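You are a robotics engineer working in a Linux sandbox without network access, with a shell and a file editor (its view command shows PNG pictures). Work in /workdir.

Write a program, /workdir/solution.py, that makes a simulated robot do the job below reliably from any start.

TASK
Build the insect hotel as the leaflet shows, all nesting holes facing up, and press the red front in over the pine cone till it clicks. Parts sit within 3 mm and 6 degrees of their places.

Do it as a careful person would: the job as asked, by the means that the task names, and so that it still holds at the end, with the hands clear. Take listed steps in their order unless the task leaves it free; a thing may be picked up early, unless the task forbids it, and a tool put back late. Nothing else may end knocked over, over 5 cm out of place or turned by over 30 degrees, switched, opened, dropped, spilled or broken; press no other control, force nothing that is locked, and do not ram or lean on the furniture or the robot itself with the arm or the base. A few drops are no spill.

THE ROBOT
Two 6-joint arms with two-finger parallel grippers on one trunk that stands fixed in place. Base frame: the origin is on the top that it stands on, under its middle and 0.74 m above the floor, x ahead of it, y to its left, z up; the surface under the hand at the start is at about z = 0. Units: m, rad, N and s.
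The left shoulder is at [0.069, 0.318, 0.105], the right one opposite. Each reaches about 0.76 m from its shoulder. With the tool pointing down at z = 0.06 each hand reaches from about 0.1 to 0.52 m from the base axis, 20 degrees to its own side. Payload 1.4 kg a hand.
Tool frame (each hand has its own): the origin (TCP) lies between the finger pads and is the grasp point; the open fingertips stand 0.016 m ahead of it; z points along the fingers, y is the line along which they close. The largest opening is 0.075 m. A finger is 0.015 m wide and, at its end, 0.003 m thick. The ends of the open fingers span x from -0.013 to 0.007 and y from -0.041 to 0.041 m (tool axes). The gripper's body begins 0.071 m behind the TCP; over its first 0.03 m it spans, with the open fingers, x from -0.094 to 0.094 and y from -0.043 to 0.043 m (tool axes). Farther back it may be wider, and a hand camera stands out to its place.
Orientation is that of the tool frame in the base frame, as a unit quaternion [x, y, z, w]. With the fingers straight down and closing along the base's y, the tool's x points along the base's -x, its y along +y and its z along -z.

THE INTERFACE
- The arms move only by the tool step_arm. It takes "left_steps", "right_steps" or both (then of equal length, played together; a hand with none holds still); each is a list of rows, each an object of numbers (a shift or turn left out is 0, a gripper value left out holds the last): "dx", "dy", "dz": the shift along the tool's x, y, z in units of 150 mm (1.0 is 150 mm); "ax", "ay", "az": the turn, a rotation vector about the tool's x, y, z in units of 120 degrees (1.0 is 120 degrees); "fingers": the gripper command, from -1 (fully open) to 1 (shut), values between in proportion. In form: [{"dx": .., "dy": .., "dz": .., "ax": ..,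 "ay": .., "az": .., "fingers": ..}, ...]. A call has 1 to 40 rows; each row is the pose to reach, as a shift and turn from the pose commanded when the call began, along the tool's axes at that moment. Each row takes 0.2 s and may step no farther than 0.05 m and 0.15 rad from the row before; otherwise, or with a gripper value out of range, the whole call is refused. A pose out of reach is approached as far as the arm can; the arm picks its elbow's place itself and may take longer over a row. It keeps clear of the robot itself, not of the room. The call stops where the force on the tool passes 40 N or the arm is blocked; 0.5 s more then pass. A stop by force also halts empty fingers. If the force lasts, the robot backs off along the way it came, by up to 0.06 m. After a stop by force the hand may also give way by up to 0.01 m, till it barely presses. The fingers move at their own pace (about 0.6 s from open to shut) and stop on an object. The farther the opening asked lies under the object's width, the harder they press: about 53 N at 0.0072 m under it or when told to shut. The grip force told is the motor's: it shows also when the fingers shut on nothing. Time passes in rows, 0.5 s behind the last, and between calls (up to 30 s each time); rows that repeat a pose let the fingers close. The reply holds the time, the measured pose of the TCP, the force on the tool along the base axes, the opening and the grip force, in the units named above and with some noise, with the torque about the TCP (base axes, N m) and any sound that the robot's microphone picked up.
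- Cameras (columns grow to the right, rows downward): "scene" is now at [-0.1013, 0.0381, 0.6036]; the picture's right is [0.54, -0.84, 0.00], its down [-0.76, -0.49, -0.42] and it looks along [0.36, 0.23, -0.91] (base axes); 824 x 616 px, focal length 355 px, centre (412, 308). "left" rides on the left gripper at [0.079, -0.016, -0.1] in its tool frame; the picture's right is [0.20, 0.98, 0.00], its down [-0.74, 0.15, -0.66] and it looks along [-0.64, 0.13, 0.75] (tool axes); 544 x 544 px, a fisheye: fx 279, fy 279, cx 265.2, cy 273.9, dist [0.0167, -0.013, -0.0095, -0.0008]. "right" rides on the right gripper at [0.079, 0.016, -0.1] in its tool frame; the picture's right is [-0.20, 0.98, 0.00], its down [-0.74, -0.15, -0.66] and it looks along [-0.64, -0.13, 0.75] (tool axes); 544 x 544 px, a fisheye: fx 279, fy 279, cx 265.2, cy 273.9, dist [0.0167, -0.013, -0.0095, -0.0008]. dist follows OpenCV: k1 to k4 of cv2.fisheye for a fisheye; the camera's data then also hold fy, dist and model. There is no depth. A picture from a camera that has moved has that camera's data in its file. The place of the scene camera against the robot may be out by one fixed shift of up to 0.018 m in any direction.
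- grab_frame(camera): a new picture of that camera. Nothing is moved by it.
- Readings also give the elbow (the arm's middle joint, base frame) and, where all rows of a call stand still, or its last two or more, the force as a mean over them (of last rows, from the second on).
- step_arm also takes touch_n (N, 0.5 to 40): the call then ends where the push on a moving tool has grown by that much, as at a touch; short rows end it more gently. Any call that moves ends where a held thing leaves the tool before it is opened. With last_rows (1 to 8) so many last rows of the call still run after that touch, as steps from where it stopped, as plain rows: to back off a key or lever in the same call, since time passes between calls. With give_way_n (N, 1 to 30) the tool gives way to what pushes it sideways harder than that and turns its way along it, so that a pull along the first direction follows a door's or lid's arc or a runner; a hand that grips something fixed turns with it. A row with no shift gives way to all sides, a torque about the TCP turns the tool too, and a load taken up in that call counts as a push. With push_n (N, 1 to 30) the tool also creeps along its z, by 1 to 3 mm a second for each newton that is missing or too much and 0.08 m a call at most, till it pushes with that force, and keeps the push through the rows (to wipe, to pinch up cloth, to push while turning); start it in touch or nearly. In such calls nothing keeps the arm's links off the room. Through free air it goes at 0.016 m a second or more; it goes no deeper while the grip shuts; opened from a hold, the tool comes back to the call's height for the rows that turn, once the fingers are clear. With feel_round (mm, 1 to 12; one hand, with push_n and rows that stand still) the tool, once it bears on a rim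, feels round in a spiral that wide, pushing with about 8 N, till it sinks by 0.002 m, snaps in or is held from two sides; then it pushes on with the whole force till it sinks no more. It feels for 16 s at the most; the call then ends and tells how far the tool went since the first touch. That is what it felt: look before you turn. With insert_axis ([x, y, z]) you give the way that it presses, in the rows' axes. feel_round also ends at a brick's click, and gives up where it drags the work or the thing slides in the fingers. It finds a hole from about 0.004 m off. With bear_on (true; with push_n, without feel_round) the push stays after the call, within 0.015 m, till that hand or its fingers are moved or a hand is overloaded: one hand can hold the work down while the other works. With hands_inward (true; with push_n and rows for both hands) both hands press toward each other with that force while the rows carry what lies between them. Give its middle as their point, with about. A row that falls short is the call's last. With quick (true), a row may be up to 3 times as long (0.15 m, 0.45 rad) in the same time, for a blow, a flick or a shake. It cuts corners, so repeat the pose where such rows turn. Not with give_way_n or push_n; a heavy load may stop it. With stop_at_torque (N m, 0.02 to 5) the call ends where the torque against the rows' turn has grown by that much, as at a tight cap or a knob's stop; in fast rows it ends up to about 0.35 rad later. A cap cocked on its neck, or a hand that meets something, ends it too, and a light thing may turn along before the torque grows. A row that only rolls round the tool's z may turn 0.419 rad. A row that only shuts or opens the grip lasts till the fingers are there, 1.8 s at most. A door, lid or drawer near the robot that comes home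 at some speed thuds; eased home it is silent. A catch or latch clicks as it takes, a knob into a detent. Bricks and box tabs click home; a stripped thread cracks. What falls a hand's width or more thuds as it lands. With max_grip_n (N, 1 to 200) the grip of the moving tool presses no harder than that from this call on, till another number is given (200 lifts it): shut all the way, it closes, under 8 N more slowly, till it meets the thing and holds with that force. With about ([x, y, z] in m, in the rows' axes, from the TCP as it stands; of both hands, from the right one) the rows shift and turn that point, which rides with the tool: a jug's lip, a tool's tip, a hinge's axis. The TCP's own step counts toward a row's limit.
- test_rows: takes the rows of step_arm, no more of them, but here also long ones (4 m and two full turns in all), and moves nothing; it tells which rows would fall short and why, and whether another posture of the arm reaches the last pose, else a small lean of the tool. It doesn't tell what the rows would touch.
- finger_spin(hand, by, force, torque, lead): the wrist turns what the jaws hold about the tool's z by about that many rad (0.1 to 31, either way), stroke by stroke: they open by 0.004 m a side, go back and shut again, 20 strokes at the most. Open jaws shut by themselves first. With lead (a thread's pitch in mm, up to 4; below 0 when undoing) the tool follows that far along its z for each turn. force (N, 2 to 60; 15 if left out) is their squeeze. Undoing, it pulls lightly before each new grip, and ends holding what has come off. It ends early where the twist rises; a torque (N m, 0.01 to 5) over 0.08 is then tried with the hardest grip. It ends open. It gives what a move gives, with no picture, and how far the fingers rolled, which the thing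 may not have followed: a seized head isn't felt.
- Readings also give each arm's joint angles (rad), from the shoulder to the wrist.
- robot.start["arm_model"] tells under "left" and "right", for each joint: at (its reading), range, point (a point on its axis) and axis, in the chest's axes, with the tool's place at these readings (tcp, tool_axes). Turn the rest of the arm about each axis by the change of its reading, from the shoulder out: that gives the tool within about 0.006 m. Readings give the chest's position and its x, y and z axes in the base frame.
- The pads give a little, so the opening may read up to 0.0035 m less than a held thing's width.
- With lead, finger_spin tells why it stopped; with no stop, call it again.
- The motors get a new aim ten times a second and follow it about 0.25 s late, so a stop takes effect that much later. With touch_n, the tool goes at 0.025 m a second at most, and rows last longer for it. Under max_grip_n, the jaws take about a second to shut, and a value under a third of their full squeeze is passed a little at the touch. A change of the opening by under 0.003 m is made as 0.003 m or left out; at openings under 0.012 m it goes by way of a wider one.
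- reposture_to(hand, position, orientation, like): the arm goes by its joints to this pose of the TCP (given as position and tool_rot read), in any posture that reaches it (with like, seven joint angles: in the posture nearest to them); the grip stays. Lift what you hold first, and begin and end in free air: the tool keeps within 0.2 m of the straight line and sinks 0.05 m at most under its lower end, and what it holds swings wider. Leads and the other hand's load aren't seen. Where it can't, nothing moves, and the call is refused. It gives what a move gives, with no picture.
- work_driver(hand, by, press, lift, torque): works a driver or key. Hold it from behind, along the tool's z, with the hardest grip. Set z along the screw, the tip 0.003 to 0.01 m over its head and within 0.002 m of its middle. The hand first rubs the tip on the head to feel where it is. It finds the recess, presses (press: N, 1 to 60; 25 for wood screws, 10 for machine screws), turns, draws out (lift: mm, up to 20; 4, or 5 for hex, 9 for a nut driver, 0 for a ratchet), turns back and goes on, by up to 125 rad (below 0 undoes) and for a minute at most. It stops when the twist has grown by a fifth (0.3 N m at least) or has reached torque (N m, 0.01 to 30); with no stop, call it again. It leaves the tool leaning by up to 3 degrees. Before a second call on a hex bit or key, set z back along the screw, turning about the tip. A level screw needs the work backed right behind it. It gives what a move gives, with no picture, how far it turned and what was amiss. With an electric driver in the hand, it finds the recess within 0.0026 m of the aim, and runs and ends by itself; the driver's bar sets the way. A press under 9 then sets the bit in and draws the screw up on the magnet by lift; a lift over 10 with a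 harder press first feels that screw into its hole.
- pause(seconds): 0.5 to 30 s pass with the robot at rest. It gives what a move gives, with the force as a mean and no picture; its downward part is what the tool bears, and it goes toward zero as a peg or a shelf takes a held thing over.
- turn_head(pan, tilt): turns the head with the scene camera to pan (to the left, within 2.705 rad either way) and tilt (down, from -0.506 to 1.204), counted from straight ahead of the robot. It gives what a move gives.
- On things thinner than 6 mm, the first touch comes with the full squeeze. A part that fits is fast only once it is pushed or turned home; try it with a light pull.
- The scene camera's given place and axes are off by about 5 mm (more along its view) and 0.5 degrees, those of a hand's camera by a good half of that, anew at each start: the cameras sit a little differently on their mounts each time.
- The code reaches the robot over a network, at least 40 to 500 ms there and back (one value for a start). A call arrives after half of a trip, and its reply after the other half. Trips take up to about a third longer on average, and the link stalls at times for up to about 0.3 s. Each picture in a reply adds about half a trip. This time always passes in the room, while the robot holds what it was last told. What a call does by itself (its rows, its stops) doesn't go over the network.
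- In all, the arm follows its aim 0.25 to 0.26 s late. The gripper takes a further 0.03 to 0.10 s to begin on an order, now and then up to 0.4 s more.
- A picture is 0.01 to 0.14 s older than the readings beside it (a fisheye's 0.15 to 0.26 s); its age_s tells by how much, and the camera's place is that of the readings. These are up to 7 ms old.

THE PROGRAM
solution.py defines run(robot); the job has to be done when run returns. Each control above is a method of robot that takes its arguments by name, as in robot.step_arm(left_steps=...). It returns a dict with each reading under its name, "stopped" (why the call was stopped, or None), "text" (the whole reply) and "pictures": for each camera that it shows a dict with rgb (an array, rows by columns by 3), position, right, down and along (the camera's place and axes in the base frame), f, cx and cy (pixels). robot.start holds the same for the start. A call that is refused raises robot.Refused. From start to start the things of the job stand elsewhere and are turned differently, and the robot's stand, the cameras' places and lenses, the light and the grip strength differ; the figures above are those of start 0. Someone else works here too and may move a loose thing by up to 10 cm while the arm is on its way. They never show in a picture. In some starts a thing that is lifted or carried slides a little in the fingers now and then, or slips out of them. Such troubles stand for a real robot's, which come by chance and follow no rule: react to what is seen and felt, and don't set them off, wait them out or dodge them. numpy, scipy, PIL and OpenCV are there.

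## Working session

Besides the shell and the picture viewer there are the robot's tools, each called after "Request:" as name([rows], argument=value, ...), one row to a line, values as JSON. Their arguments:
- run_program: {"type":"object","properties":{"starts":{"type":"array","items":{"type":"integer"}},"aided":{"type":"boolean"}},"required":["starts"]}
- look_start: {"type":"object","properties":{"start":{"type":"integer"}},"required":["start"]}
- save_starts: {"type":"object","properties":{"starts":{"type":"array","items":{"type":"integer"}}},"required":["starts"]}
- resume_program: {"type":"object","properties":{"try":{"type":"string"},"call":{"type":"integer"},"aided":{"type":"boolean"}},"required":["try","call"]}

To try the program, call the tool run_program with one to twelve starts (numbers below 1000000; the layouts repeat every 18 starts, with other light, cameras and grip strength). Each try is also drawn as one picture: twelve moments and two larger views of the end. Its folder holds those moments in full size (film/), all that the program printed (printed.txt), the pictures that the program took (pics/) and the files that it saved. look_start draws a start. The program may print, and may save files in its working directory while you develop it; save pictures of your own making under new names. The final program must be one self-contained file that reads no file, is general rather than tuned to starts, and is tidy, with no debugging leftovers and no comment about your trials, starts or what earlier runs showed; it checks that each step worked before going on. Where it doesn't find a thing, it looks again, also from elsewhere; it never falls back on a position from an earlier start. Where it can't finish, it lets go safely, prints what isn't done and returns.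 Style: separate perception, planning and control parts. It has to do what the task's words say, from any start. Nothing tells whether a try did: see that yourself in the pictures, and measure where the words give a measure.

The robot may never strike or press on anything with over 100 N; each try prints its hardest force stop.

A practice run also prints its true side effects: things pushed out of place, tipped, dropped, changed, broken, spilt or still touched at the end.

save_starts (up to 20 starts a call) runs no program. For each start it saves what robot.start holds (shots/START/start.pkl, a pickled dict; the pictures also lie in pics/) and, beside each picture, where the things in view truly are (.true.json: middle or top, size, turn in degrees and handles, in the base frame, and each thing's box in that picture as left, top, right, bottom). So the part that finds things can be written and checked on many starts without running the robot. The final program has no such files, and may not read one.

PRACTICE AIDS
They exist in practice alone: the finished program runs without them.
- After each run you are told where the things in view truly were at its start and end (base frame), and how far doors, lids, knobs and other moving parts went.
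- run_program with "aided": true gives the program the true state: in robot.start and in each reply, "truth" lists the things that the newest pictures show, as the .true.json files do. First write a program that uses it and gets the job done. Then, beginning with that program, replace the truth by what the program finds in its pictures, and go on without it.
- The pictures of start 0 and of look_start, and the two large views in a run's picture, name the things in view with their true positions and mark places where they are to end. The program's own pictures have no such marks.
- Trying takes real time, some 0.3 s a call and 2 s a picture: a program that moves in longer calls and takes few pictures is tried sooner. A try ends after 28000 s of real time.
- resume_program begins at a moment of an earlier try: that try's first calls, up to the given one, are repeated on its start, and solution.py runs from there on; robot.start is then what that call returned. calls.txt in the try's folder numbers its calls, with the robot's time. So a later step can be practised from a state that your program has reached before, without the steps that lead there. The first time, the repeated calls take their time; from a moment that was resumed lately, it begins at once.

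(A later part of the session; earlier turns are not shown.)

```bash
cd /workdir; cat src/f2_builder.py src/e_control.py
```

```text
class Builder:
    """Takes the parts and puts them into the hotel."""

    def __init__(self, shop, lookout):
        self.shop, self.lookout, self.scene = shop, lookout, shop.scene
        self.goal = None

    def build(self):
        """Fills the seats in their order, trying anew after each mishap."""
        legs = collections.Counter()
        while self.scene.empty_seats():
            seat = self.scene.empty_seats()[0]
            legs[seat] += 1
            if legs[seat] > 18:
                raise Mishap(f"every try with the {seat.kind.name} went wrong")
            leg = self.plan(seat)
            try:
                if leg.station is None:
                    self.pick(leg)
                    self.insert(leg, seat)
                elif leg.width:
                    self.pick(leg)
                    self.put_down(leg.arm, leg.station @ leg.symmetry)
                else:
                    self.shove(leg)
            except Mishap as mishap:
                log("MISHAP", mishap)  # dev
                self.recover(leg.arm)
                if isinstance(mishap, Jam):
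                    self.check_neighbours(seat)

    def plan(self, seat):
        """The next leg toward filling the seat. Where there is none, it looks for the parts anew."""
        kind = seat.kind
        for _ in range(3):
            with contextlib.suppress(Mishap):
                if self.lookout.last_seen or not self.scene.loose(kind):
                    self.lookout.survey()
                leg = self.scene.loose(kind) and self.next_leg(seat)
                if leg:
                    log("LEG", leg.thing.kind.name, leg.arm.hand, leg.thing.pose, "grasp", leg.thing.pose @ leg.grasp, "to", leg.station)  # dev
                    return leg
            log("MISHAP no plan for", kind.name)  # dev
            for thing in self.scene.loose(kind):
                self.lookout.forget(thing)
        raise Mishap(f"no {kind.name} is to be found within reach")

    def next_leg(self, seat):
        strays = [thing for thing in self.scene.loose() if self.scene.is_at_the_hotel(thing)]
        for stray in strays:
            leg = stray.kind is not seat.kind and stray.troubles < 6 and self.planner(stray.kind).aside(stray, stray.position)
            if leg:
                return leg
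        things = [stray for stray in strays if stray.kind is seat.kind][:1] or self.scene.loose(seat.kind)
        leg = self.planner(seat.kind).toward(seat, things)
        unclear = [thing for thing in ([leg.thing] if leg else things) if not thing.ends_known]
        if unclear and self.lookout.find_ends(unclear[0]):
            return self.next_leg(seat)
        if unclear:
            leg = self.planner(seat.kind).aside(unclear[0], unclear[0].position)
        leg = leg or self.make_room(things)
        if not leg and np.ptp(things[0].corners[:, 2]) < 45 * MM and not seat.kind.round:
            leg = self.planner(seat.kind).shove(things[0])
        return leg

    def planner(self, kind):
        return Planner(self.scene, self.shop.arms, self.shop.obstacles, kind)

    def make_room(self, things):
        """A leg that takes away the nearest neighbour of things that the hands can't get at, or None."""
        pairs = [(np.linalg.norm(other.position - thing.position), thing, other)
                 for thing, other in itertools.product(things, self.scene.loose()) if other is not thing]
        for distance, thing, other in sorted(pairs, key=lambda pair: pair[0]):
            leg = distance < Planner.ELBOW_ROOM and self.planner(other.kind).aside(other, thing.position)
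            if leg:
                return leg
        return None

    def reachable(self, arm, tool, rises):
        """The first of the poses so much higher than this one that the arm reaches."""
        for rise in rises:
            if arm.kinematics.margin(arm.model.angles(shift(z=rise) @ tool)) > 0.01:
                return shift(z=rise) @ tool
        raise Mishap("a pose is out of reach")

    def go_to(self, arm, tool, rises, opening=None):
        self.goal = tool
        self.shop.travel(arm, arm.model.angles(self.reachable(arm, tool, rises)), opening)

    def approach(self, leg):
        """Measures the part from above and brings the fingers to it. Returns their pose there, and that above."""
        arm, thing = leg.arm, leg.thing
        thing.troubles += 1
        self.go_to(arm, hovering(scooping(thing.pose @ leg.grasp), thing.corners), (0.02, 0.01, 0), leg.opening)
        self.lookout.look_closely(arm, thing)
        tool = scooping(thing.pose @ leg.grasp)
        hover = hovering(tool, thing.corners)
        arm.glide([hover], 6 * MM)
        arm.settle(hover, PINCH[:3, 3], 1.5 * MM)
        arm.glide(shift(z=-5 * MM) @ [drawn_back(tool), tool] if leg.is_scoop else [tool], 5 * MM)
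        log("at grasp", difference(arm.tool, tool)[:3] * 1e3, true_state(thing))  # dev
        if gap(arm.tool, tool)[0] > 9 * MM:
            arm.glide([hover], 6 * MM)
            raise Mishap(f"the fingers don't get down to the {thing.kind.name}")
        return tool, hover

    def shove(self, leg):
        """Pushes the part toward its station as long as it gives way. Where it has got to must then be seen."""
        arm, thing = leg.arm, leg.thing
        start, hover = self.approach(leg)
        way = (leg.station[:3, 3] - thing.position) * [1, 1, 0]
        for share in (0.25, 0.5, 0.75, 1):
            arm.glide([shift(*share * way) @ start], 4 * MM)
            moved = (arm.tool - start)[:3, 3] * [1, 1, 0]
            log("  shoved", moved * 1e3, share * way * 1e3, arm.reply[arm.hand + "_wrist_force"])  # dev
            if np.linalg.norm(moved - share * way) > 15 * MM:
                break
        thing.pose = shift(*moved) @ thing.pose
        self.lookout.forget(thing)
        back = shift(*moved - 8 * MM * unit(way))
        arm.glide([back @ start, self.reachable(arm, back @ hover, (0.02, 0.01, 0))], 6 * MM)

    def pick(self, leg):
        arm, thing = leg.arm, leg.thing
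        tool, hover = self.approach(leg)
        arm.shut(thing.kind.squeeze * (2 if leg.is_scoop else 1))
        log("shut", arm.opening * 1e3, leg.width * 1e3, difference(arm.tool, tool) * 1e3)  # dev
        if not -5 * MM < arm.opening - leg.width < 3.5 * MM:
            has_its_key_on_top = thing.kind is BOARD and thing.pose[2, 2] > 0.9 and abs(arm.opening - leg.width - 7 * MM) < 2 * MM
            arm.open(leg.opening)
            arm.glide([hover], 6 * MM)
            if has_its_key_on_top and not self.scene.is_in_a_stand(thing.pose):
                thing.pose = thing.pose @ turn(1, np.pi)
            else:
                self.lookout.forget(thing)
            raise Mishap(f"the fingers didn't close on the {thing.kind.name}")
        arm.held, arm.grip = thing, inverse(arm.tool) @ tool @ inverse(leg.grasp)
        arm.grip[1, 3] = inverse(leg.grasp)[1, 3]
        origin, depth = thing.pose, self.depth_of_grip(arm)
        self.lift(arm)
        self.lookout.look_in_hand(arm, self.shop.hand_view(arm))
        if self.depth_of_grip(arm) < min(depth, 0) - 3.5 * MM and not leg.is_scoop and thing.troubles < 3:
            self.lower(arm, origin)
            raise Mishap(f"the {thing.kind.name} has slid nearly out of the fingers")

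    def depth_of_grip(self, arm):
        """How far within the load the fingers pinch it."""
        return -arm.held.kind.shape.distance((inverse(arm.grip) @ PINCH)[:3, 3])

    def clearance(self, arm):
        """How far the load could sink before it touches something."""
        return self.shop.obstacles(arm, arm.held).headroom(apply(arm.tool @ arm.grip, arm.held.kind.shape.points), 1) + 4 * MM

    def lift(self, arm):
        """Raises the load straight up until it is clear of its neighbours."""
        rise = max(25 * MM, 12 * MM - self.clearance(arm))
        arm.glide([self.reachable(arm, arm.tool, np.linspace(rise, 0, 8))], 6 * MM)
        self.check_hold(arm)

    def check_hold(self, arm):
        if arm.has_lost_its_load():
            thing, arm.held = arm.held, None
            thing.pose = arm.tool @ arm.grip
            self.lookout.forget(thing)
            raise Mishap(f"the {thing.kind.name} slipped out of the fingers")

    def carry(self, arm, pose):
        """Brings the load to this pose or a little below."""
        self.go_to(arm, pose @ inverse(arm.grip), (0, -0.005, -0.01))
        self.check_hold(arm)

    def put_down(self, arm, pose):
        thing = arm.held
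        self.carry(arm, shift(z=25 * MM) @ pose)
        is_seen = self.lookout.look_in_hand(arm, self.shop.hand_view(arm))
        self.lower(arm, pose)
        thing.troubles -= 1
        if not is_seen or thing.kind is CONE:
            self.lookout.forget(thing)

    def lower(self, arm, pose):
        """Lowers the load toward this pose until the ground holds it back, takes the push off and lets it go."""
        for height in MM * np.array([12, -4, -8, -12]):
            arm.glide([shift(z=height) @ pose @ inverse(arm.grip)])
            if height < 0 and (arm.tool @ arm.grip)[2, 3] > pose[2, 3] + height + 2.5 * MM:
                break
        arm.relax()
        self.check_hold(arm)
        log("put down", difference(arm.tool @ arm.grip, pose) * 1e3)  # dev
        arm.held.pose = pose
        self.let_go(arm)

    def let_go(self, arm):
        """Opens the fingers just a little, so that they keep the part from toppling, and draws them off."""
        hover, arm.held = hovering(arm.tool, arm.held.corners), None
        arm.open(arm.opening + 2 * MM + Planner.RELEASE)
        arm.glide([self.reachable(arm, hover, rises) for rises in ((0, -0.005, -0.01), (0.02, 0.01, 0, -0.005, -0.01))], 5 * MM)

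    def recover(self, arm):
        """After a mishap, notes where it happened and sets down what the hand holds."""
        with contextlib.suppress(Mishap):
            if arm.held:
                self.check_hold(arm)
            if not self.lookout.last_seen:
                arm.setbacks.append(self.goal)
        for _ in range(3):
            station = arm.held and self.planner(arm.held.kind).refuge(arm)
            try:
                if station is not None:
                    arm.held.troubles += 1
                    self.put_down(arm, station)
            except Mishap:
                log("MISHAP in recovery", sys.exc_info()[1])  # dev
                arm.setbacks.append(self.goal)
        if arm.held:
            self.set_down_on_the_spot(arm)

    def set_down_on_the_spot(self, arm):
        with contextlib.suppress(Mishap):
            arm.glide([self.reachable(arm, arm.tool, np.linspace(-max(self.clearance(arm), 0), 0, 8))])
        arm.held.pose = arm.tool @ arm.grip
        self.lookout.forget(arm.held)
        with contextlib.suppress(Mishap):
            self.let_go(arm)

    def insert(self, leg, seat):
        arm, thing = leg.arm, leg.thing
        for _ in range(3):
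            self.carry(arm, self.scene.hotel @ seat.above @ leg.symmetry)
            if not thing.kind.scaly:
                arm.shut()
            view = self.shop.hand_view(arm)
            if not self.lookout.look_in_hand(arm, view):
                raise Mishap(f"the {thing.kind.name} has shifted in the fingers")
            hotel, arm.sounds = self.lookout.look_at_hotel(view), ""
            if self.lead_in(arm, seat, hotel, leg.symmetry @ inverse(arm.grip)):
                if thing.kind is not FRONT or self.press_home(arm):
                    break
            self.lift(arm)
        else:
            raise Jam(f"the {thing.kind.name} doesn't go in")
        thing.pose, thing.seat = self.scene.hotel @ seat.pose @ leg.symmetry, seat
        with contextlib.suppress(Mishap):
            self.let_go(arm)
        self.check_seat(thing, [self.shop.hand_view(arm)])

    def check_seat(self, thing, views):
        """Looks whether the part sits in its seat. If it sits badly and can be taken again, it counts as loose."""
        pose = self.lookout.look_into_hotel(thing, views)
        if pose is None:
            self.lookout.forget(thing)
            raise Mishap(f"the {thing.kind.name} isn't in its place")
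        if not self.scene.sits_well(thing, pose) and thing.kind is not FRONT and thing.troubles < 5:
            thing.pose = pose
            if self.planner(thing.kind).toward(thing.seat, [thing]):
                thing.seat = None
                raise Mishap(f"the {thing.kind.name} sits badly")

    def check_neighbours(self, seat):
        """Looks whether a part beside this seat has shifted into the way."""
        neighbours, views = [thing for thing in self.scene.things if thing.seat and thing.kind in (TUBE, BLOCK, BUNDLE)
                             and gap(thing.seat.pose, seat.pose)[0] < 42 * MM], []
        if neighbours:
            self.lookout.look_anew(neighbours[0].position, views)
        for thing in neighbours if views else ():
            with contextlib.suppress(Mishap):
                self.check_seat(thing, views)

    def lead_in(self, arm, seat, hotel, holding):
        """Takes the load along the seat's way and down. Tells whether it went in."""
        lead, way, home = (inverse(holding) @ seat.lead)[:3, 3], hotel @ seat.way @ holding, hotel @ seat.home @ holding
        frames = arm.model.frames(np.nan_to_num(arm.model.angles(self.scene.hotel @ seat.pose @ holding))[None])
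        room = headroom(frames, arm.opening + 2 * MM + Planner.RELEASE, self.shop.obstacles(arm, arm.held))[0]
        if -room > seat.drop + 8 * MM and seat.hand is None:
            raise Mishap("the fingers have no room in the hotel")
        end = shift(z=np.clip(-room, -2 * MM, seat.drop)) @ home

        def has_reached(tool, or_under=-1.0):
            self.check_hold(arm)
            log("  reached", (apply(arm.tool, lead) - apply(hotel @ seat.pose @ holding, lead)) * 1e3, (apply(tool, lead) - apply(hotel @ seat.pose @ holding, lead)) * 1e3, difference(arm.tool, tool)[3:] * 1e3, arm.reply[arm.hand + "_wrist_force"])  # dev
            return apply(arm.tool, lead)[2] < max(max(apply(tool, lead)[2], apply(home, lead)[2]) + 4.5 * MM, or_under)

        def is_over_its_place(tolerance):
            return np.linalg.norm((apply(arm.tool, lead) - apply(hotel @ seat.pose @ holding, lead))[:2]) < tolerance

        arm.glide(way[:1], 4 * MM)
        log("  start", (apply(arm.tool, lead) - apply(way[0], lead)) * 1e3, "room", room * 1e3)  # dev
        arm.settle(way[0], lead)
        if np.linalg.norm(apply(arm.tool, lead) - apply(way[0], lead)) > 5 * MM:
            return False
        for step in way[1:-1] if STEPWISE(seat) else []:  # dev
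            arm.glide([step], 2.5 * MM)  # dev
            log("  step", (apply(arm.tool, lead) - apply(hotel @ seat.pose @ holding, lead)) * 1e3, (apply(step, lead) - apply(hotel @ seat.pose @ holding, lead)) * 1e3, difference(arm.tool, step)[3:] * 1e3)  # dev
            way = way[-2:]  # dev
        arm.glide(way[1:], 2.5 * MM)
        if not has_reached(way[-1], or_under=hotel[2, 3] + (RIM - 7) * MM):
            return False
        arm.glide([end], 4 * MM)
        falls_from = apply(home, lead)[2] + seat.drop + 8 * MM if seat.kind is TUBE else -1.0
        for _ in range(3):
            if not has_reached(end, or_under=falls_from) and is_over_its_place(9 * MM):
                self.jiggle(arm, end)
        return has_reached(end, or_under=falls_from) and is_over_its_place(5.5 * MM)

    def jiggle(self, arm, end):
        """Frees a load that has stuck on its way down: circles with a light push, then goes on."""
        height = arm.tool[2, 3] - end[2, 3]
        circle = [nudged(end, [7 * MM * np.cos(a), 7 * MM * np.sin(a), height - a * MM / 2, 0, 0, 0]) for a in range(13)]
        arm.glide(circle + [end], 4 * MM)

    def press_home(self, arm):
        """Presses the front down, harder each time, until it clicks. Tells whether it did."""
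        angles, point = arm.angles, arm.grip[:3, 3]
        for force in (15, 24, 33, 40):
            if arm.has_heard_a_click():
                break
            arm.bear_down(angles, point, [(0, 0, -force)])
            log("  press", force, difference(arm.kinematics.tool(arm.angles), arm.kinematics.tool(angles)) * 1e3, arm.reply[arm.hand + "_wrist_force"])  # dev
        arm.bear_down(arm.angles, point, [(0, 0, 0)])
        return arm.has_heard_a_click()


def run(robot):
    shop = Workshop(robot)
    try:
        views = shop.get_ready()
        lookout = Lookout(shop)
        chosen_seats(shop)  # dev
        lookout.survey(views)
        Builder(shop, lookout).build()
        for thing in lookout.misplaced_parts():
            log("MISPLACED", thing.kind.name)  # dev
            print(f"Not sure that it sits in its place: a {thing.kind.name}.")
    except (Mishap, robot.Refused) as trouble:
        log("GIVEN UP", trouble)  # dev
        seats = shop.scene.empty_seats() if shop.scene else SEATS
        print(f"Stopped: {trouble}. Not put in: {', '.join(seat.kind.name for seat in seats) or 'nothing'}.")
    shop.stand_back()


# =============================================================================
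# Control
# =============================================================================

class Arm:
    """One arm: its readings, its moves and what it holds (`held`, at the pose `grip` in the tool's axes).

    `setbacks` are tool poses at which something went wrong for it.
    """

    STIFFNESS = np.array([80.0, 80.0, 80.0, 10.0, 10.0, 10.0])
    FRICTION = np.array([3.0, 4.5, 4.0, 4.0, 4.5, 4.0]) / 1000

    def __init__(self, robot, hand):
        self.robot, self.hand, self.reply = robot, hand, robot.start
        self.kinematics = Kinematics(hand, robot.start)
        self.model = Calibration(self.kinematics, inverse(self.reading) @ View(self.picture()).pose)
        self.rest = np.array([1.3 if hand == "left" else -1.3, -0.1, 0, -0.15, 0, 0])
        self.aim, self.aim_is_known = self.angles, False
        self.trim, self.drag = np.zeros(6), np.zeros(6)
        self.held = self.grip = None
        self.span, self.sounds, self.setbacks = 0.0, "", []

    @property
    def reading(self):
        return make_pose(self.reply[self.hand + "_position"],
                         Rotation.from_quat(self.reply[self.hand + "_tool_rot"]).as_matrix())

    @property
    def angles(self):
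        return self.kinematics.angles(self.reading)

    @property
    def tool(self):
        return self.model.tool(self.angles)

    @property
    def opening(self):
        return self.reply[self.hand + "_width"]

    def has_heard_a_click(self):
        return "snap" in self.sounds or "click" in self.sounds

    def has_lost_its_load(self):
        if self.reply["stopped"]:
            self.reply = self.robot.pause(seconds=1.0)
        return self.opening < self.span - 4.5 * MM

    def picture(self):
        return self.robot.grab_frame(camera=self.hand)["pictures"][self.hand]

    def _play(self, postures, opening=None, **options):
        """Commands one posture a row. Tells whether the robot went through all of them."""
        postures = np.clip(postures, self.kinematics.limits[0] + 0.01, self.kinematics.limits[1] - 0.01)
        for first in range(0, len(postures), 40):
            part = postures[first:first + 40]
            changes = difference(inverse(self.kinematics.tool(self.aim)) @ self.kinematics.tool(part), np.eye(4))
            rows = [dict(zip(("dx", "dy", "dz", "ax", "ay", "az"), row))
                    for row in (changes / np.repeat([0.15, 120 * DEG], 3)).tolist()]
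            if opening is not None:
                rows[0]["fingers"] = float(np.clip(1 - 2 * opening / FULL_OPENING, -1, 1))
            self.reply = self.robot.step_arm(**{self.hand + "_steps": rows}, **options)
            self.aim = part[-1]
            self.sounds += str(self.reply.get("heard") or "")
            trace_call(self, len(rows))  # dev
            if self.reply["stopped"] or any("out of reach" in key for key in self.reply):
                self.aim, self.aim_is_known, self.drag = self.angles, False, np.zeros(6)
                return False
        return True

    def confirm_aim(self):
        """After a stop the commanded pose is only roughly known: sets it anew. For free air only."""
        if not self.aim_is_known:
            pose = self.kinematics.tool(self.aim)
            with contextlib.suppress(self.robot.Refused):
                self.reply = self.robot.reposture_to(
                    hand=self.hand, position=pose[:3, 3].tolist(), like=self.reply[self.hand + "_joint angles"],
                    orientation=Rotation.from_matrix(pose[:3, :3]).as_quat().tolist())
                self.aim_is_known = True

    def exertion(self, angles, point, force):
        """How far beyond these angles the soft joints must be commanded to exert the force at the point."""
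        return self.kinematics.torques(angles, point, force) / self.STIFFNESS

    def _sag(self, angles):
        if not self.held:
            return np.zeros(6)
        return self.exertion(angles, (self.kinematics.tool(angles) @ self.grip)[:3, 3], [0, 0, self.held.kind.weight])

    def swing(self, postures, opening=None):
        """Goes from posture to posture, easing in and out at each; briskly if the hand is empty."""
        self.trim, self.drag = np.zeros(6), np.zeros(6)
        rows = [self.aim]
        for posture in postures:
            start, end = rows[-1], posture + self._sag(posture)
            tools = self.kinematics.tool(np.linspace(start, end, 21))
            distance, angle = gap(tools[1:], tools[:-1])
            count = 2 + int(20 * np.pi / 2 * max(distance.max() / (0.024 if self.held else 0.045), angle.max() / 0.14))
            rows += [start + (end - start) * (1 - np.cos(np.pi * (row + 1) / count)) / 2 for row in range(count)]
        return self._play(np.array(rows[1:] + rows[-1:]), opening)

    def glide(self, tools, pace=3 * MM, opening=None):
        """Takes the tool slowly along straight lines through these true poses, by `pace` a row.

        Each joint is commanded ahead by as much as its friction holds it back.
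        """
        postures = [self.aim - self.trim - self._sag(self.aim) - self.FRICTION * self.drag]
        for tool in tools:
            if self.kinematics.margin(self.model.angles(tool)) < -0.02:
                raise Mishap("a pose is out of reach")
            start = self.model.tool(postures[-1])
            distance, angle = gap(tool, start)
            count = 1 + int(max(distance, 0.08 * angle) / pace)
            postures += list(self.model.angles(nudged(start, np.outer(np.arange(1, count + 1) / count, difference(tool, start)))))
        rows = []
        for before, posture in zip(postures, postures[1:]):
            self.drag = np.clip(self.drag + (posture - before) / 0.003, -1, 1)
            rows.append(posture + self.trim + self._sag(posture) + self.FRICTION * self.drag)
        return self._play(np.array(rows + rows[-1:]), opening)

    def settle(self, tool, point, tolerance=2 * MM):
        """Corrects the command until a point (in the tool's axes) is within tolerance of where this pose puts it."""
        wanted = self.model.angles(tool)
        for _ in range(3):
            if np.linalg.norm(apply(self.tool, point) - apply(tool, point)) < tolerance:
                return
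            correction = np.clip(0.6 * (wanted - self.angles), -0.02, 0.02)
            self.trim = self.trim + correction
            self._play(np.array([self.aim + correction] * 2))

    def relax(self):
        """Commands the arm to where it is, so that it presses on nothing."""
        self.swing([self.angles])

    def open(self, opening):
        self._play(np.array([self.aim] * 3), opening)

    def shut(self, squeeze=200):
        self._play(np.array([self.aim] * 4), 0.0, max_grip_n=squeeze)
        self.span = self.opening

    def bear_down(self, angles, point, forces):
        """From these angles pushes the point (in the tool's axes) with each force in turn, without leaning the tool."""
        point = apply(self.kinematics.tool(angles), point)
        rows = [self.aim]
        for force in forces:
            end = angles + self.exertion(angles, point, force)
            rows += list(np.linspace(rows[-1], end, 2 + int(np.abs(end - rows[-1]).max() / 0.025))[1:])
        return self._play(np.array(rows[1:] + rows[-1:]))
```

```bash
cd /workdir; cat src/f1_workshop.py; cat dev/build.sh; cat dev/x8.py; cat dev/cone10.py
```

```text
# =============================================================================
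# The job
# =============================================================================

class Workshop:
    """The robot at its table: moves the arms through free air and keeps the scene up to date."""

    def __init__(self, robot):
        self.robot = robot
        self.arms = [Arm(robot, hand) for hand in HANDS]
        self.scene = self.scene_camera = None
        self.table_colours = {}

    def other(self, arm):
        return self.arms[arm is self.arms[0]]

    def obstacles(self, arm, without=None):
        """What stands in this arm's way while the other one is parked."""
        other = self.other(arm)
        frames = other.model.frames(other.rest)
        parked = [apply(frames[joint], shape.corners) for joint, shape in [*ARM_LINKS, (-1, gripper_shape(FULL_OPENING))]]
        return Obstacles(self.scene.bodies(without) + parked)

    def travel(self, arm, posture, opening=None):
        """Takes the arm to a posture through free air, after the other one has made room."""
        if posture is not arm.rest:
            self.park(self.other(arm))
        arm.confirm_aim()
        if not arm.swing(Router(arm, self.obstacles(arm, arm.held)).route(arm.angles, posture), opening):
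            raise Mishap(f"the {arm.hand} arm was stopped on its way")

    def park(self, arm):
        if np.abs(arm.angles - arm.rest).max() > 0.1:
            self.travel(arm, arm.rest)

    def stand_back(self):
        for arm in self.arms * 2 if self.scene else ():
            with contextlib.suppress(Mishap, self.robot.Refused):
                self.park(arm)

    def get_ready(self):
        """Clears the view, finds the hotel and measures both arms against it. Returns the views taken."""
        for arm in self.arms:
            arm.swing([arm.aim - [0, 0.3, 0, 0, 0, 0], arm.rest], FULL_OPENING)
            arm.confirm_aim()
        for pan in (None, 0.0, 0.6, -0.6):
            if pan is not None:
                self.robot.turn_head(pan=pan, tilt=1.05)
            hotel = find_hotel(View(self.robot.grab_frame(camera="scene")["pictures"]["scene"]))
            if hotel is not None:
                break
        else:
            raise Mishap("the hotel's frame isn't to be seen")
        self.scene = Scene(hotel)
        log("hotel", hotel)  # dev
        views = [view for arm in self.arms for view in self.calibrate(arm)]
        self.scene.robot = make_pose(np.mean([arm.model.errors[:3] for arm in self.arms], axis=0) * [1, 1, 0])
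        return views

    def calibrate(self, arm):
        middle = apply(self.scene.hotel, [0.02, 0, 0.05])
        postures, eyes = viewpoints(arm, middle, (0.19, 0.27), self.obstacles(arm))
        chosen = spread_out(postures * [2, 1, 1, 1, 1.5, 0.7], np.argmax(eyes[:, 2] - 0.1 * np.abs(postures[:, 4:]).sum(axis=1)), 8)
        views = []
        for index in chosen[:1] + sorted(chosen[1:], key=lambda index: postures[index, 5]):
            self.travel(arm, postures[index])
            views.append(self.hand_view(arm))
            self.take_bearings(arm, views[-1], HOTEL_IN_JIG if arm.model.sightings else HOTEL, self.scene.hotel)
        if len(arm.model.sightings) < 4:
            raise Mishap(f"the {arm.hand} hand's camera doesn't find the hotel")
        arm.model.mount = find_mount(views[:4], arm.opening, arm.model.mount)
        arm.model.solve()
        log("mount", arm.model.mount, arm.model.errors * 1e3)  # dev
        for view in views:
            view.pose = arm.model.camera(view.angles)
        return views

    def take_bearings(self, arm, view, shape, pose):
        """Lets the arm's calibration learn from where a shape of known pose shows in the view."""
        prior = carried(view.certainty, view.pose, pose)
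        others = self.scene.shapes()[shape is not TRAY:]
        if len(arm.model.sightings) < 8:
            fit = search(shape, pose, [view], prior, others)
        else:
            fit = Fit(shape, pose, [view], prior, 12, others)
        log("bearings", arm.hand, fit.support, fit.count, difference(pose @ inverse(fit.pose) @ arm.tool, arm.tool) * 1e3)  # dev
        if fit.support > (0.4 if shape is TRAY else 0.55) and fit.count > 60:
            arm.model.learn(view.angles, pose @ inverse(fit.pose) @ view.pose, carried(fit.information, pose, view.pose))
            view.pose = arm.model.camera(view.angles)

    def hand_view(self, arm):
        view = View(arm.picture())
        view.angles = arm.angles
        view.pose, view.certainty = arm.model.camera(view.angles), arm.model.certainty(view.angles)
        return self._prepared(view, arm.hand)

    def scene_view(self):
        """A view from the scene camera. The first one, with the arms parked, tells where that camera truly is."""
        view = self._prepared(View(self.robot.grab_frame(camera="scene")["pictures"]["scene"]), "scene")
        if self.scene_camera is None:
            fit = search(HOTEL_IN_JIG, self.scene.jig, [view], spread(12 * MM, 0.01), tries=3)
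            self.scene_camera = self.scene.jig @ inverse(fit.pose) @ view.pose
        view.pose = self.scene_camera
        return view

    def _prepared(self, view, camera):
        view.blockers = [blocker for arm in self.arms for blocker in arm_blockers(arm, camera)]
        points = apply(self.scene.jig, grid((-0.2, 0.2), (-0.55, 0.55), 0.015))
        colours = table_colours(view, points[self.scene.off_the_mat(points) > 0.025])
        colours = self.table_colours[camera] = np.vstack([colours, self.table_colours.get(camera, view.white)])[:2000]
        view.white = white_of(colours)
        keep_view(view, camera)  # dev
        return view


class Lookout:
    """Looks for the parts and keeps the scene up to date."""

    def __init__(self, shop):
        self.shop, self.scene = shop, shop.scene
        self.last_seen, self.alarms = [], []

    def look_at(self, point, merit, distances=(0.22, 0.3), sights=AHEAD):
        """A list with the view of a point from the eye that has the most merit, or an empty one."""
        options = []
        for arm in self.shop.arms:
            postures, eyes = viewpoints(arm, point, distances, self.shop.obstacles(arm), sights)
            merits = merit(eyes) - 0.05 * np.abs(postures[:, 4:]).sum(axis=1) - 0.02 * np.abs(postures - arm.angles).max(axis=1)
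            options += [(merits[index], arm, postures[index]) for index in np.argsort(-merits)[:2]]
        for _, arm, posture in sorted(options, key=lambda option: -option[0]):
            with contextlib.suppress(Mishap):
                self.shop.travel(arm, posture)
                view = self.shop.hand_view(arm)
                self.shop.take_bearings(arm, view, TRAY, self.scene.jig)
                return [view]
        return []

    def look_anew(self, point, views):
        """Adds a view of the point from a side that the other views don't have."""
        sides = [unit(view.eye - point) for view in views
                 if np.linalg.norm(view.eye - point) < 0.35 and view.shows(point[None], self.scene.shapes()[:1]).all()]

        def novelty(eyes):
            sights = unit(eyes - point)
            return sights[:, 2] + 1.5 * np.min([np.linalg.norm(sights - side, axis=1) for side in sides] or 0, axis=0)

        views += self.look_at(point, novelty)

    def survey(self, views=()):
        """Looks for the missing parts: where they were last seen, all over the table, and at what seems doubtful."""
        for arm in self.shop.arms:
            self.shop.park(arm)
        views = [*views, self.shop.scene_view()]
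        table = list(apply(self.scene.jig, [(x, y, 0.03) for y in (-0.45, -0.22, 0.22, 0.45) for x in (-0.12, 0.12)]))
        between = list(apply(self.scene.jig, [(0, 0.36, 0.03), (0.1, 0.33, 0.03), (-0.17, 0, 0.03), (0, -0.33, 0.03)]))
        doubtful = []
        for places in (self.last_seen * 3, doubtful, table, doubtful, between, doubtful):
            if places and any(map(self.scene.missing, KINDS)):
                for place in places:
                    self.look_anew(place, views)
                finder = Finder(self.scene, views)
                doubtful[:] = [place for kind in KINDS if self.scene.missing(kind) for place in finder.find(kind)[:2] * 2]
                log("survey", len(views), "missing", [kind.name for kind in KINDS if self.scene.missing(kind)])  # dev
        for kind, place in self.scene.lost_at.items():
            if self.scene.missing(kind) and HOTEL_BULK.distance(apply(inverse(self.scene.hotel), place)) < 0.07:
                for x in (-0.03, 0.03, 0.09):
                    self.look_anew(apply(self.scene.hotel, [x, 0, 0.09]), views)
                Finder(self.scene, views).find_in_the_hotel(kind)
        self.last_seen = []
        for thing in self.scene.loose():
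            if thing.kind.marks and not thing.ends_known:
                thing.turn_right_way_round(views, self.scene)
            log("  thing", thing.kind.name, thing.pose, thing.ends_known)  # dev

    def find_ends(self, thing):
        """Looks at a part from several sides until it is clear where its holes, key or tip are. Tells whether it is."""
        kind, others, views = thing.kind, self.scene.shapes(thing), []
        if kind is CONE:
            for _ in range(2 if thing.pose[2, 2] > 0.9 else 4):
                self.look_anew(thing.position, views)
            thing.pose, thing.ends_known = fit_cone(self.scene, thing.position, views, others).pose if views else thing.pose, True
            log("ends", kind.name, thing.pose, true_state(thing))  # dev
            return True
        obstacles, poses = Obstacles(self.scene.bodies(thing)), thing.pose @ kind.lookalikes

        def frontal(eyes):
            spots, normals = apply(poses, kind.marks[1].mean(axis=0)[None])[:, 0], poses[:, :3, :3] @ kind.marked_face
            sights = unit(eyes[:, None] - spots)
            lines = spots[:, None] + sights[:, :, None] * np.arange(0.01, 0.15, 0.004)[:, None]
            slants = (np.sum(sights * normals, axis=2) * (obstacles.headroom(lines, 1) > 0)).max(axis=1, initial=0)
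            clearness = slants * 0.5 / np.linalg.norm(eyes - thing.position, axis=1)
            return slants + clearness - 0.5 * sum(np.linalg.norm(eyes - view.eye, axis=1) < 0.05 for view in views)

        for lead in [1.0] * (len(poses) + 1) + [0.3]:
            views += self.look_at(thing.position, frontal, (0.18, 0.32), AHEAD + BESIDE_THE_FINGERS)
            poses = thing.turn_right_way_round(views, self.scene, lead)
            log("ends", kind.name, thing.pose, len(poses))  # dev
            if thing.ends_known:
                return True
        return False

    def forget(self, thing):
        log("forget", thing.kind.name, thing.pose)  # dev
        self.scene.things.remove(thing)
        self.scene.lost_at[thing.kind] = np.append(thing.position[:2], 0.03)
        self.last_seen.append(self.scene.lost_at[thing.kind])

    def notice_moves(self, view, seen):
        """Forgets the loose parts that this view doesn't show in their places, unless they were found there again before."""
        for thing in self.scene.loose():
            if thing is seen or sum(np.linalg.norm(thing.position - place) < 8 * MM for place in self.alarms) > 1:
                continue
            tints = tints_within(thing.kind, thing.pose, [view], self.scene.shapes(thing))
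            near = view.fisheye is None or np.linalg.norm(view.eye - thing.position) < 0.3
            if near and len(tints) > 15 and has_colour(tints, ANY_PART).mean() < 0.45:
                self.alarms.append(thing.position)
                self.forget(thing)

    def look_closely(self, arm, thing):
        """Measures a part on the table from the hand that hovers over it."""
        view, kind, others = self.shop.hand_view(arm), thing.kind, self.scene.shapes(thing)
        edged, lean = [view.for_edges_of(kind)], 0.003 if kind.scaly else 0.015
        fit = Fit(kind.shape, thing.pose, edged, spread((3 * MM, 3 * MM, lean / 15), (lean, lean, 0.04)), 6, others)
        if fit.support < 0.6:
            fit = search(kind.shape, thing.pose, edged, spread((6 * MM, 6 * MM, lean / 15), (lean, lean, 0.1)), others, 3, 1500)
        solid = has_colour(tints_within(kind, fit.pose, [view], others), ANY_PART)
        log("closely", kind.name, fit.pose, fit.support, solid.mean(), difference(fit.pose, thing.pose) * 1e3, view.n)  # dev
        if fit.support > 0.45 and len(solid) and solid.mean() > (0.25 if fit.support > 0.7 else 0.65):
            thing.pose = fit.pose
        else:
            self.forget(thing)
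        self.notice_moves(view, thing)
        self.notice_moves(self.shop.scene_view(), thing)
        if self.last_seen:
            raise Mishap("a part isn't where it was")

    def look_in_hand(self, arm, view):
        """Measures how the part sits between the fingers, unless its outline is too ragged. Tells whether all is well."""
        kind, tool = arm.held.kind, arm.tool
        if kind.scaly:
            return True
        pose = tool @ arm.grip

        def play(slide, sink, swing):
            return carried(spread((slide, 0.6 * MM, sink), (0.012, swing, 0.012), tool), tool @ PINCH, pose)

        unmoved = Fit(kind.shape, pose, [view], play(0.5 * MM, 0.3 * MM, 0.008), 6)
        fit = Fit(kind.shape, pose, [view], play(2 * MM, 0.8 * MM, 0.05), 6)
        if gap(fit.pose, pose)[1] > 0.045 and fit.support < unmoved.support + 0.06:
            fit = unmoved
        for prior, lead in ((play(5 * MM, 4 * MM, 0.2), 0.05), (play(8 * MM, 6 * MM, 0.6), 0.15)):
            if fit.support < kind.clarity:
                wider = search(kind.shape, pose, [view], prior)
                fit = wider if wider.support > fit.support + lead else fit
        log("in hand", fit.support, fit.count, difference(inverse(tool) @ fit.pose, arm.grip) * 1e3, view.n)  # dev
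        if fit.support > 0.4:
            arm.grip = inverse(tool) @ fit.pose
        arm.held.pose = tool @ arm.grip
        log("   ", true_state(arm.held))  # dev
        return fit.support > 0.4

    def look_at_hotel(self, view):
        """The hotel's pose as a hand finds it from where it is. It is loose in its jig, so the scene follows it."""
        hotel, others = self.scene.hotel, self.scene.shapes()[1:]
        doubt = np.linalg.inv(carried(view.certainty, view.pose, hotel))
        slide = np.diag([2 * MM, MM, 0, 0, 0, 0.01]) ** 2
        fit = Fit(HOTEL, hotel, [view], np.linalg.inv(doubt + slide), 6, others)
        if fit.support < 0.6:
            fit = search(HOTEL, hotel, [view], np.linalg.inv(doubt + 25 * slide), others)
        log("hotel", fit.support, fit.count, difference(fit.pose, self.scene.jig) * 1e3, view.n)  # dev
        if fit.support < 0.4:
            raise Mishap("the hotel isn't where it was")
        self.scene.move_hotel(level_pose(*fit.pose[:2, 3], 0, yaw_of(fit.pose)))
        return fit.pose

    def look_into_hotel(self, thing, views):
        """The pose of a part that was put in, or None if it isn't there. While it seems amiss, more views are added."""
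        kind = thing.kind
        for more in (False, True, True):
            if more:
                self.look_anew(apply(thing.pose, [0, 0, kind.top]), views)
            with contextlib.suppress(Mishap):
                found = self.look_at_hotel(views[-1])
                views[-1].in_hotel = inverse(found) @ views[-1].pose
            placed = [copy.copy(view) for view in views if view.in_hotel is not None]
            for view in placed:
                view.pose = self.scene.hotel @ view.in_hotel
            edged, wanted, others = [view.for_edges_of(kind) for view in placed], thing.pose, self.scene.shapes(thing)
            lean = 0.005 if kind.scaly else 0.03
            fit = Fit(kind.shape, wanted, edged, spread((2 * MM, 2 * MM, lean / 15), lean), 6, others)
            if fit.support < 0.55 and edged:
                wider = search(kind.shape, wanted, edged, spread((5 * MM, 5 * MM, lean / 6), 3 * lean), others)
                fit = wider if wider.support > fit.support + 0.1 else fit
            log("SEATED", kind.name, fit.support, difference(fit.pose, wanted) * 1e3, true_state(thing), views[-1].n)  # dev
            holes = shows_marks(kind, fit.pose, placed, others) if kind.shape.on_hole.any() else 1
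            log("  holes", holes)  # dev
            if fit.support > (0.45 if kind.scaly else 0.55) and holes >= 1 and self.scene.sits_well(thing, fit.pose):
                break
        if fit.support > 0.35:
            return fit.pose @ (UPSIDE_DOWN if holes <= -1 else UPRIGHT)
        is_in_shadow = kind.scaly and placed and looks_scaly(tints_within(kind, wanted, placed, others)).sum() > 4
        return wanted if is_in_shadow else None

    def misplaced_parts(self):
        """A last look at the hotel: those of its visible parts that don't sit well."""
        views = []
        self.look_anew(apply(self.scene.hotel, [0.02, 0, 0.07]), views)
        hidden = (CONE, SHORT_DIVIDER, LONG_DIVIDER)
        things = [thing for thing in self.scene.things if views and thing.seat and thing.kind not in hidden]
        poses = [self.look_into_hotel(thing, views) for thing in things]
        return [thing for thing, pose in zip(things, poses) if pose is None or not self.scene.sits_well(thing, pose)]
#!/bin/bash
# build.sh [final]
cd /workdir
if [ "$1" = final ]; then cat src/*.py | grep -v '# dev$' > solution.py; else cat src/*.py dev/hooks.py $1 > solution.py; fi
python -c "compile(open('solution.py').read(),'solution.py','exec')"

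PICK={s:[15] for s in range(1000)}
_N=int(os.environ.get('NPUT',5)); _R={}
_TOP=[(0.05,y,1) for y in (-0.5,-0.25,0,0.25,0.5)]
def _true(shop,arm):
    for cam in (arm.hand,'scene'):
        T=[t for t in shop.robot.grab_frame(camera=cam).get('truth') or [] if t['name']=='pine cone']
        if T: return np.array(T[0]['centre'])-[_OFF[0]-.105,_OFF[1]+.02,0],T[0]['tilt'],T[0].get('turn')
    return np.full(3,np.nan),None,None
def _note(tag,shop,arm,**k):
    p,t,y=_true(shop,arm); sc=shop.scene
    with open('cone.txt','a') as f: print(repr(dict(tag=tag,call=_S['calls'],view=_S['n']-1,arm=arm.hand,true=p.tolist(),tilt=t,turn=y,jig=sc.jig.tolist(),hotel=sc.hotel.tolist(),tool=arm.tool.tolist(),**{a:np.array(b).tolist() for a,b in k.items()})),file=f)
_lc=Lookout.look_closely
def _close(self,arm,thing):
    before=thing.pose; _lc(self,arm,thing); _note('closely',self.shop,arm,pose=thing.pose,before=before)
Lookout.look_closely=_close
_lift=Builder.lift
def _l(self,arm):
    _note('shut',self.shop,arm,pose=arm.tool@arm.grip,opening=arm.opening); _lift(self,arm)
Builder.lift=_l
_lead=Builder.lead_in
def _li(self,arm,seat,hotel,holding):
    _note('above',self.shop,arm,pose=arm.tool@arm.grip,found=hotel); ok=_lead(self,arm,seat,hotel,holding)
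    _note('in',self.shop,arm,pose=arm.tool@arm.grip,found=hotel); return ok
Builder.lead_in=_li
def _cs(self,thing,views):
    arm=min(self.shop.arms,key=lambda a:np.linalg.norm(a.tool[:3,3]-thing.position)); _note('free',self.shop,arm); vs=[]
    for k in range(2):
        vs+=self.lookout.look_at(thing.position,lambda e:8*unit(e-thing.position)[:,2]-2*np.linalg.norm(e-thing.position,axis=1)-.3*sum(np.linalg.norm(e-v.eye,axis=1)<.04 for v in vs),(0.15,0.24),_TOP)
        arm=min(self.shop.arms,key=lambda a:np.linalg.norm(a.tool[:3,3]-thing.position)); _note('top',self.shop,arm); log('TOP',unit(vs[-1].eye-thing.position),np.linalg.norm(vs[-1].eye-thing.position))
    self.lookout.look_at_hotel(vs[-1])
    p=_true(self.shop,arm)[0]
    if np.isfinite(p).all(): thing.pose=shift(*(apply(self.scene.jig,p)-thing.position)[:2])@thing.pose
Builder.check_seat=_cs
_build=Builder.build
def _b(self):
    rng=np.random.default_rng(_START); seat=SEATS[15]
    for i in range(_N):
        _build(self)
        if i==_N-1: break
        th=[t for t in self.scene.things if t.kind is CONE][0]; th.seat=None; th.troubles=0; PL=self.planner(CONE)
        arm=min(self.shop.arms,key=lambda a:_S['used']!=a.hand); th.pose=make_pose(th.position); leg=Leg(th,arm,shift(z=3.5*MM)@turn(1,151*DEG)@inverse(PINCH),.040,.049,None,np.eye(4))
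        Lookout.look_closely=lambda *a:None
        try:
            self.pick(leg); st=PL._stations(th); st=st[st[:,2,2]>.9]; loc=apply(inverse(self.scene.jig),st[:,:3,3]); st=st[np.argsort(np.linalg.norm(loc[:,:2]-[.16,.18]+rng.normal(0,.04,2),axis=1))[:6]]
            P=(st[:,None]@CONE.symmetries).reshape(-1,4,4); c=PL._costs(arm,P,P@inverse(arm.grip),.06,self.shop.obstacles(arm,th))+rng.uniform(0,.7,len(P)); pose=P[c.argmin()] if np.isfinite(c.min()) else PL.refuge(arm)
            self.carry(arm,shift(z=25*MM)@pose); self.lower(arm,pose); th.pose=shift(*rng.normal(0,.001,2))@level_pose(*pose[:3,3],0); th.ends_known=True
        except Mishap as m:
            log('MISHAP x8',m); self.recover(arm)
        Lookout.look_closely=_close
Builder.build=_b
_lg=Builder.let_go
def _let(self,arm):
    if arm.held.seat: _S['used']=arm.hand; _S['tool']=shift(*((self.scene.hotel@arm.held.seat.pose)[:3,3]-(arm.tool@arm.grip)[:3,3])*[1,1,0])@arm.tool
    _lg(self,arm)
Builder.let_go=_let
Lookout.misplaced_parts=lambda self:[]

if 'mock' in os.getcwd(): cone_axis=lambda *a:(0,0,1)
exec(open('/workdir/dev/lib.py').read())
nan=np.nan
def cycles(run=34):
  for d in sorted(glob.glob('/workdir/runs/%03d_start*'%run)):
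    cur={}
    for l in open(d+'/cone.txt'):
        r=eval(l); r={k:(np.array(v) if isinstance(v,list) else v) for k,v in r.items()}; r['dir']=d
        if r['tag']=='closely': cur={}
        if r['tag']=='top':
            cur.setdefault('top',[]).append(r)
            if len(cur['top'])==2: yield d,cur; cur={}
        else: cur.setdefault(r['tag'],r) if r['tag']=='shut' else cur.update({r['tag']:r})
if __name__=='__main__':
  f=lambda a:'%5.1f %5.1f'%tuple(a[:2]*1e3)
  print('            table t-b | shut t-b  | above t-b z | in t-b      | in b-want | free-in | end | hotel shift')
  for d,c in cycles():
    if 'closely' not in c: continue
    tb=lambda r:r['true']-apply(inverse(r['jig']),r['pose'][:3,3]); tf=lambda r:r['true']-apply(inverse(r['found']),r['pose'][:3,3])
    i=c['in']; print(d[-3:],i['arm'][0],'|',f(tb(c['closely'])),'|',f(tb(c['shut'])),'|',f(tf(c['above'])),'%4.1f'%(tf(c['above'])[2]*1e3),'|',f(tf(i)),'%4.1f'%(tf(i)[2]*1e3),'|',f(apply(inverse(i['found']),i['pose'][:3,3])-[.096,0,0]),'z%4.1f'%(i['true'][2]*1e3-40.5),'|',f(c['free']['true']-i['true']),'|',f(c['free']['true']-[.096,0,0]),'|',f((inverse(i['jig'])@i['hotel'])[:3,3]),c['above']['tilt'],i['tilt'],c['free']['tilt'])
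```

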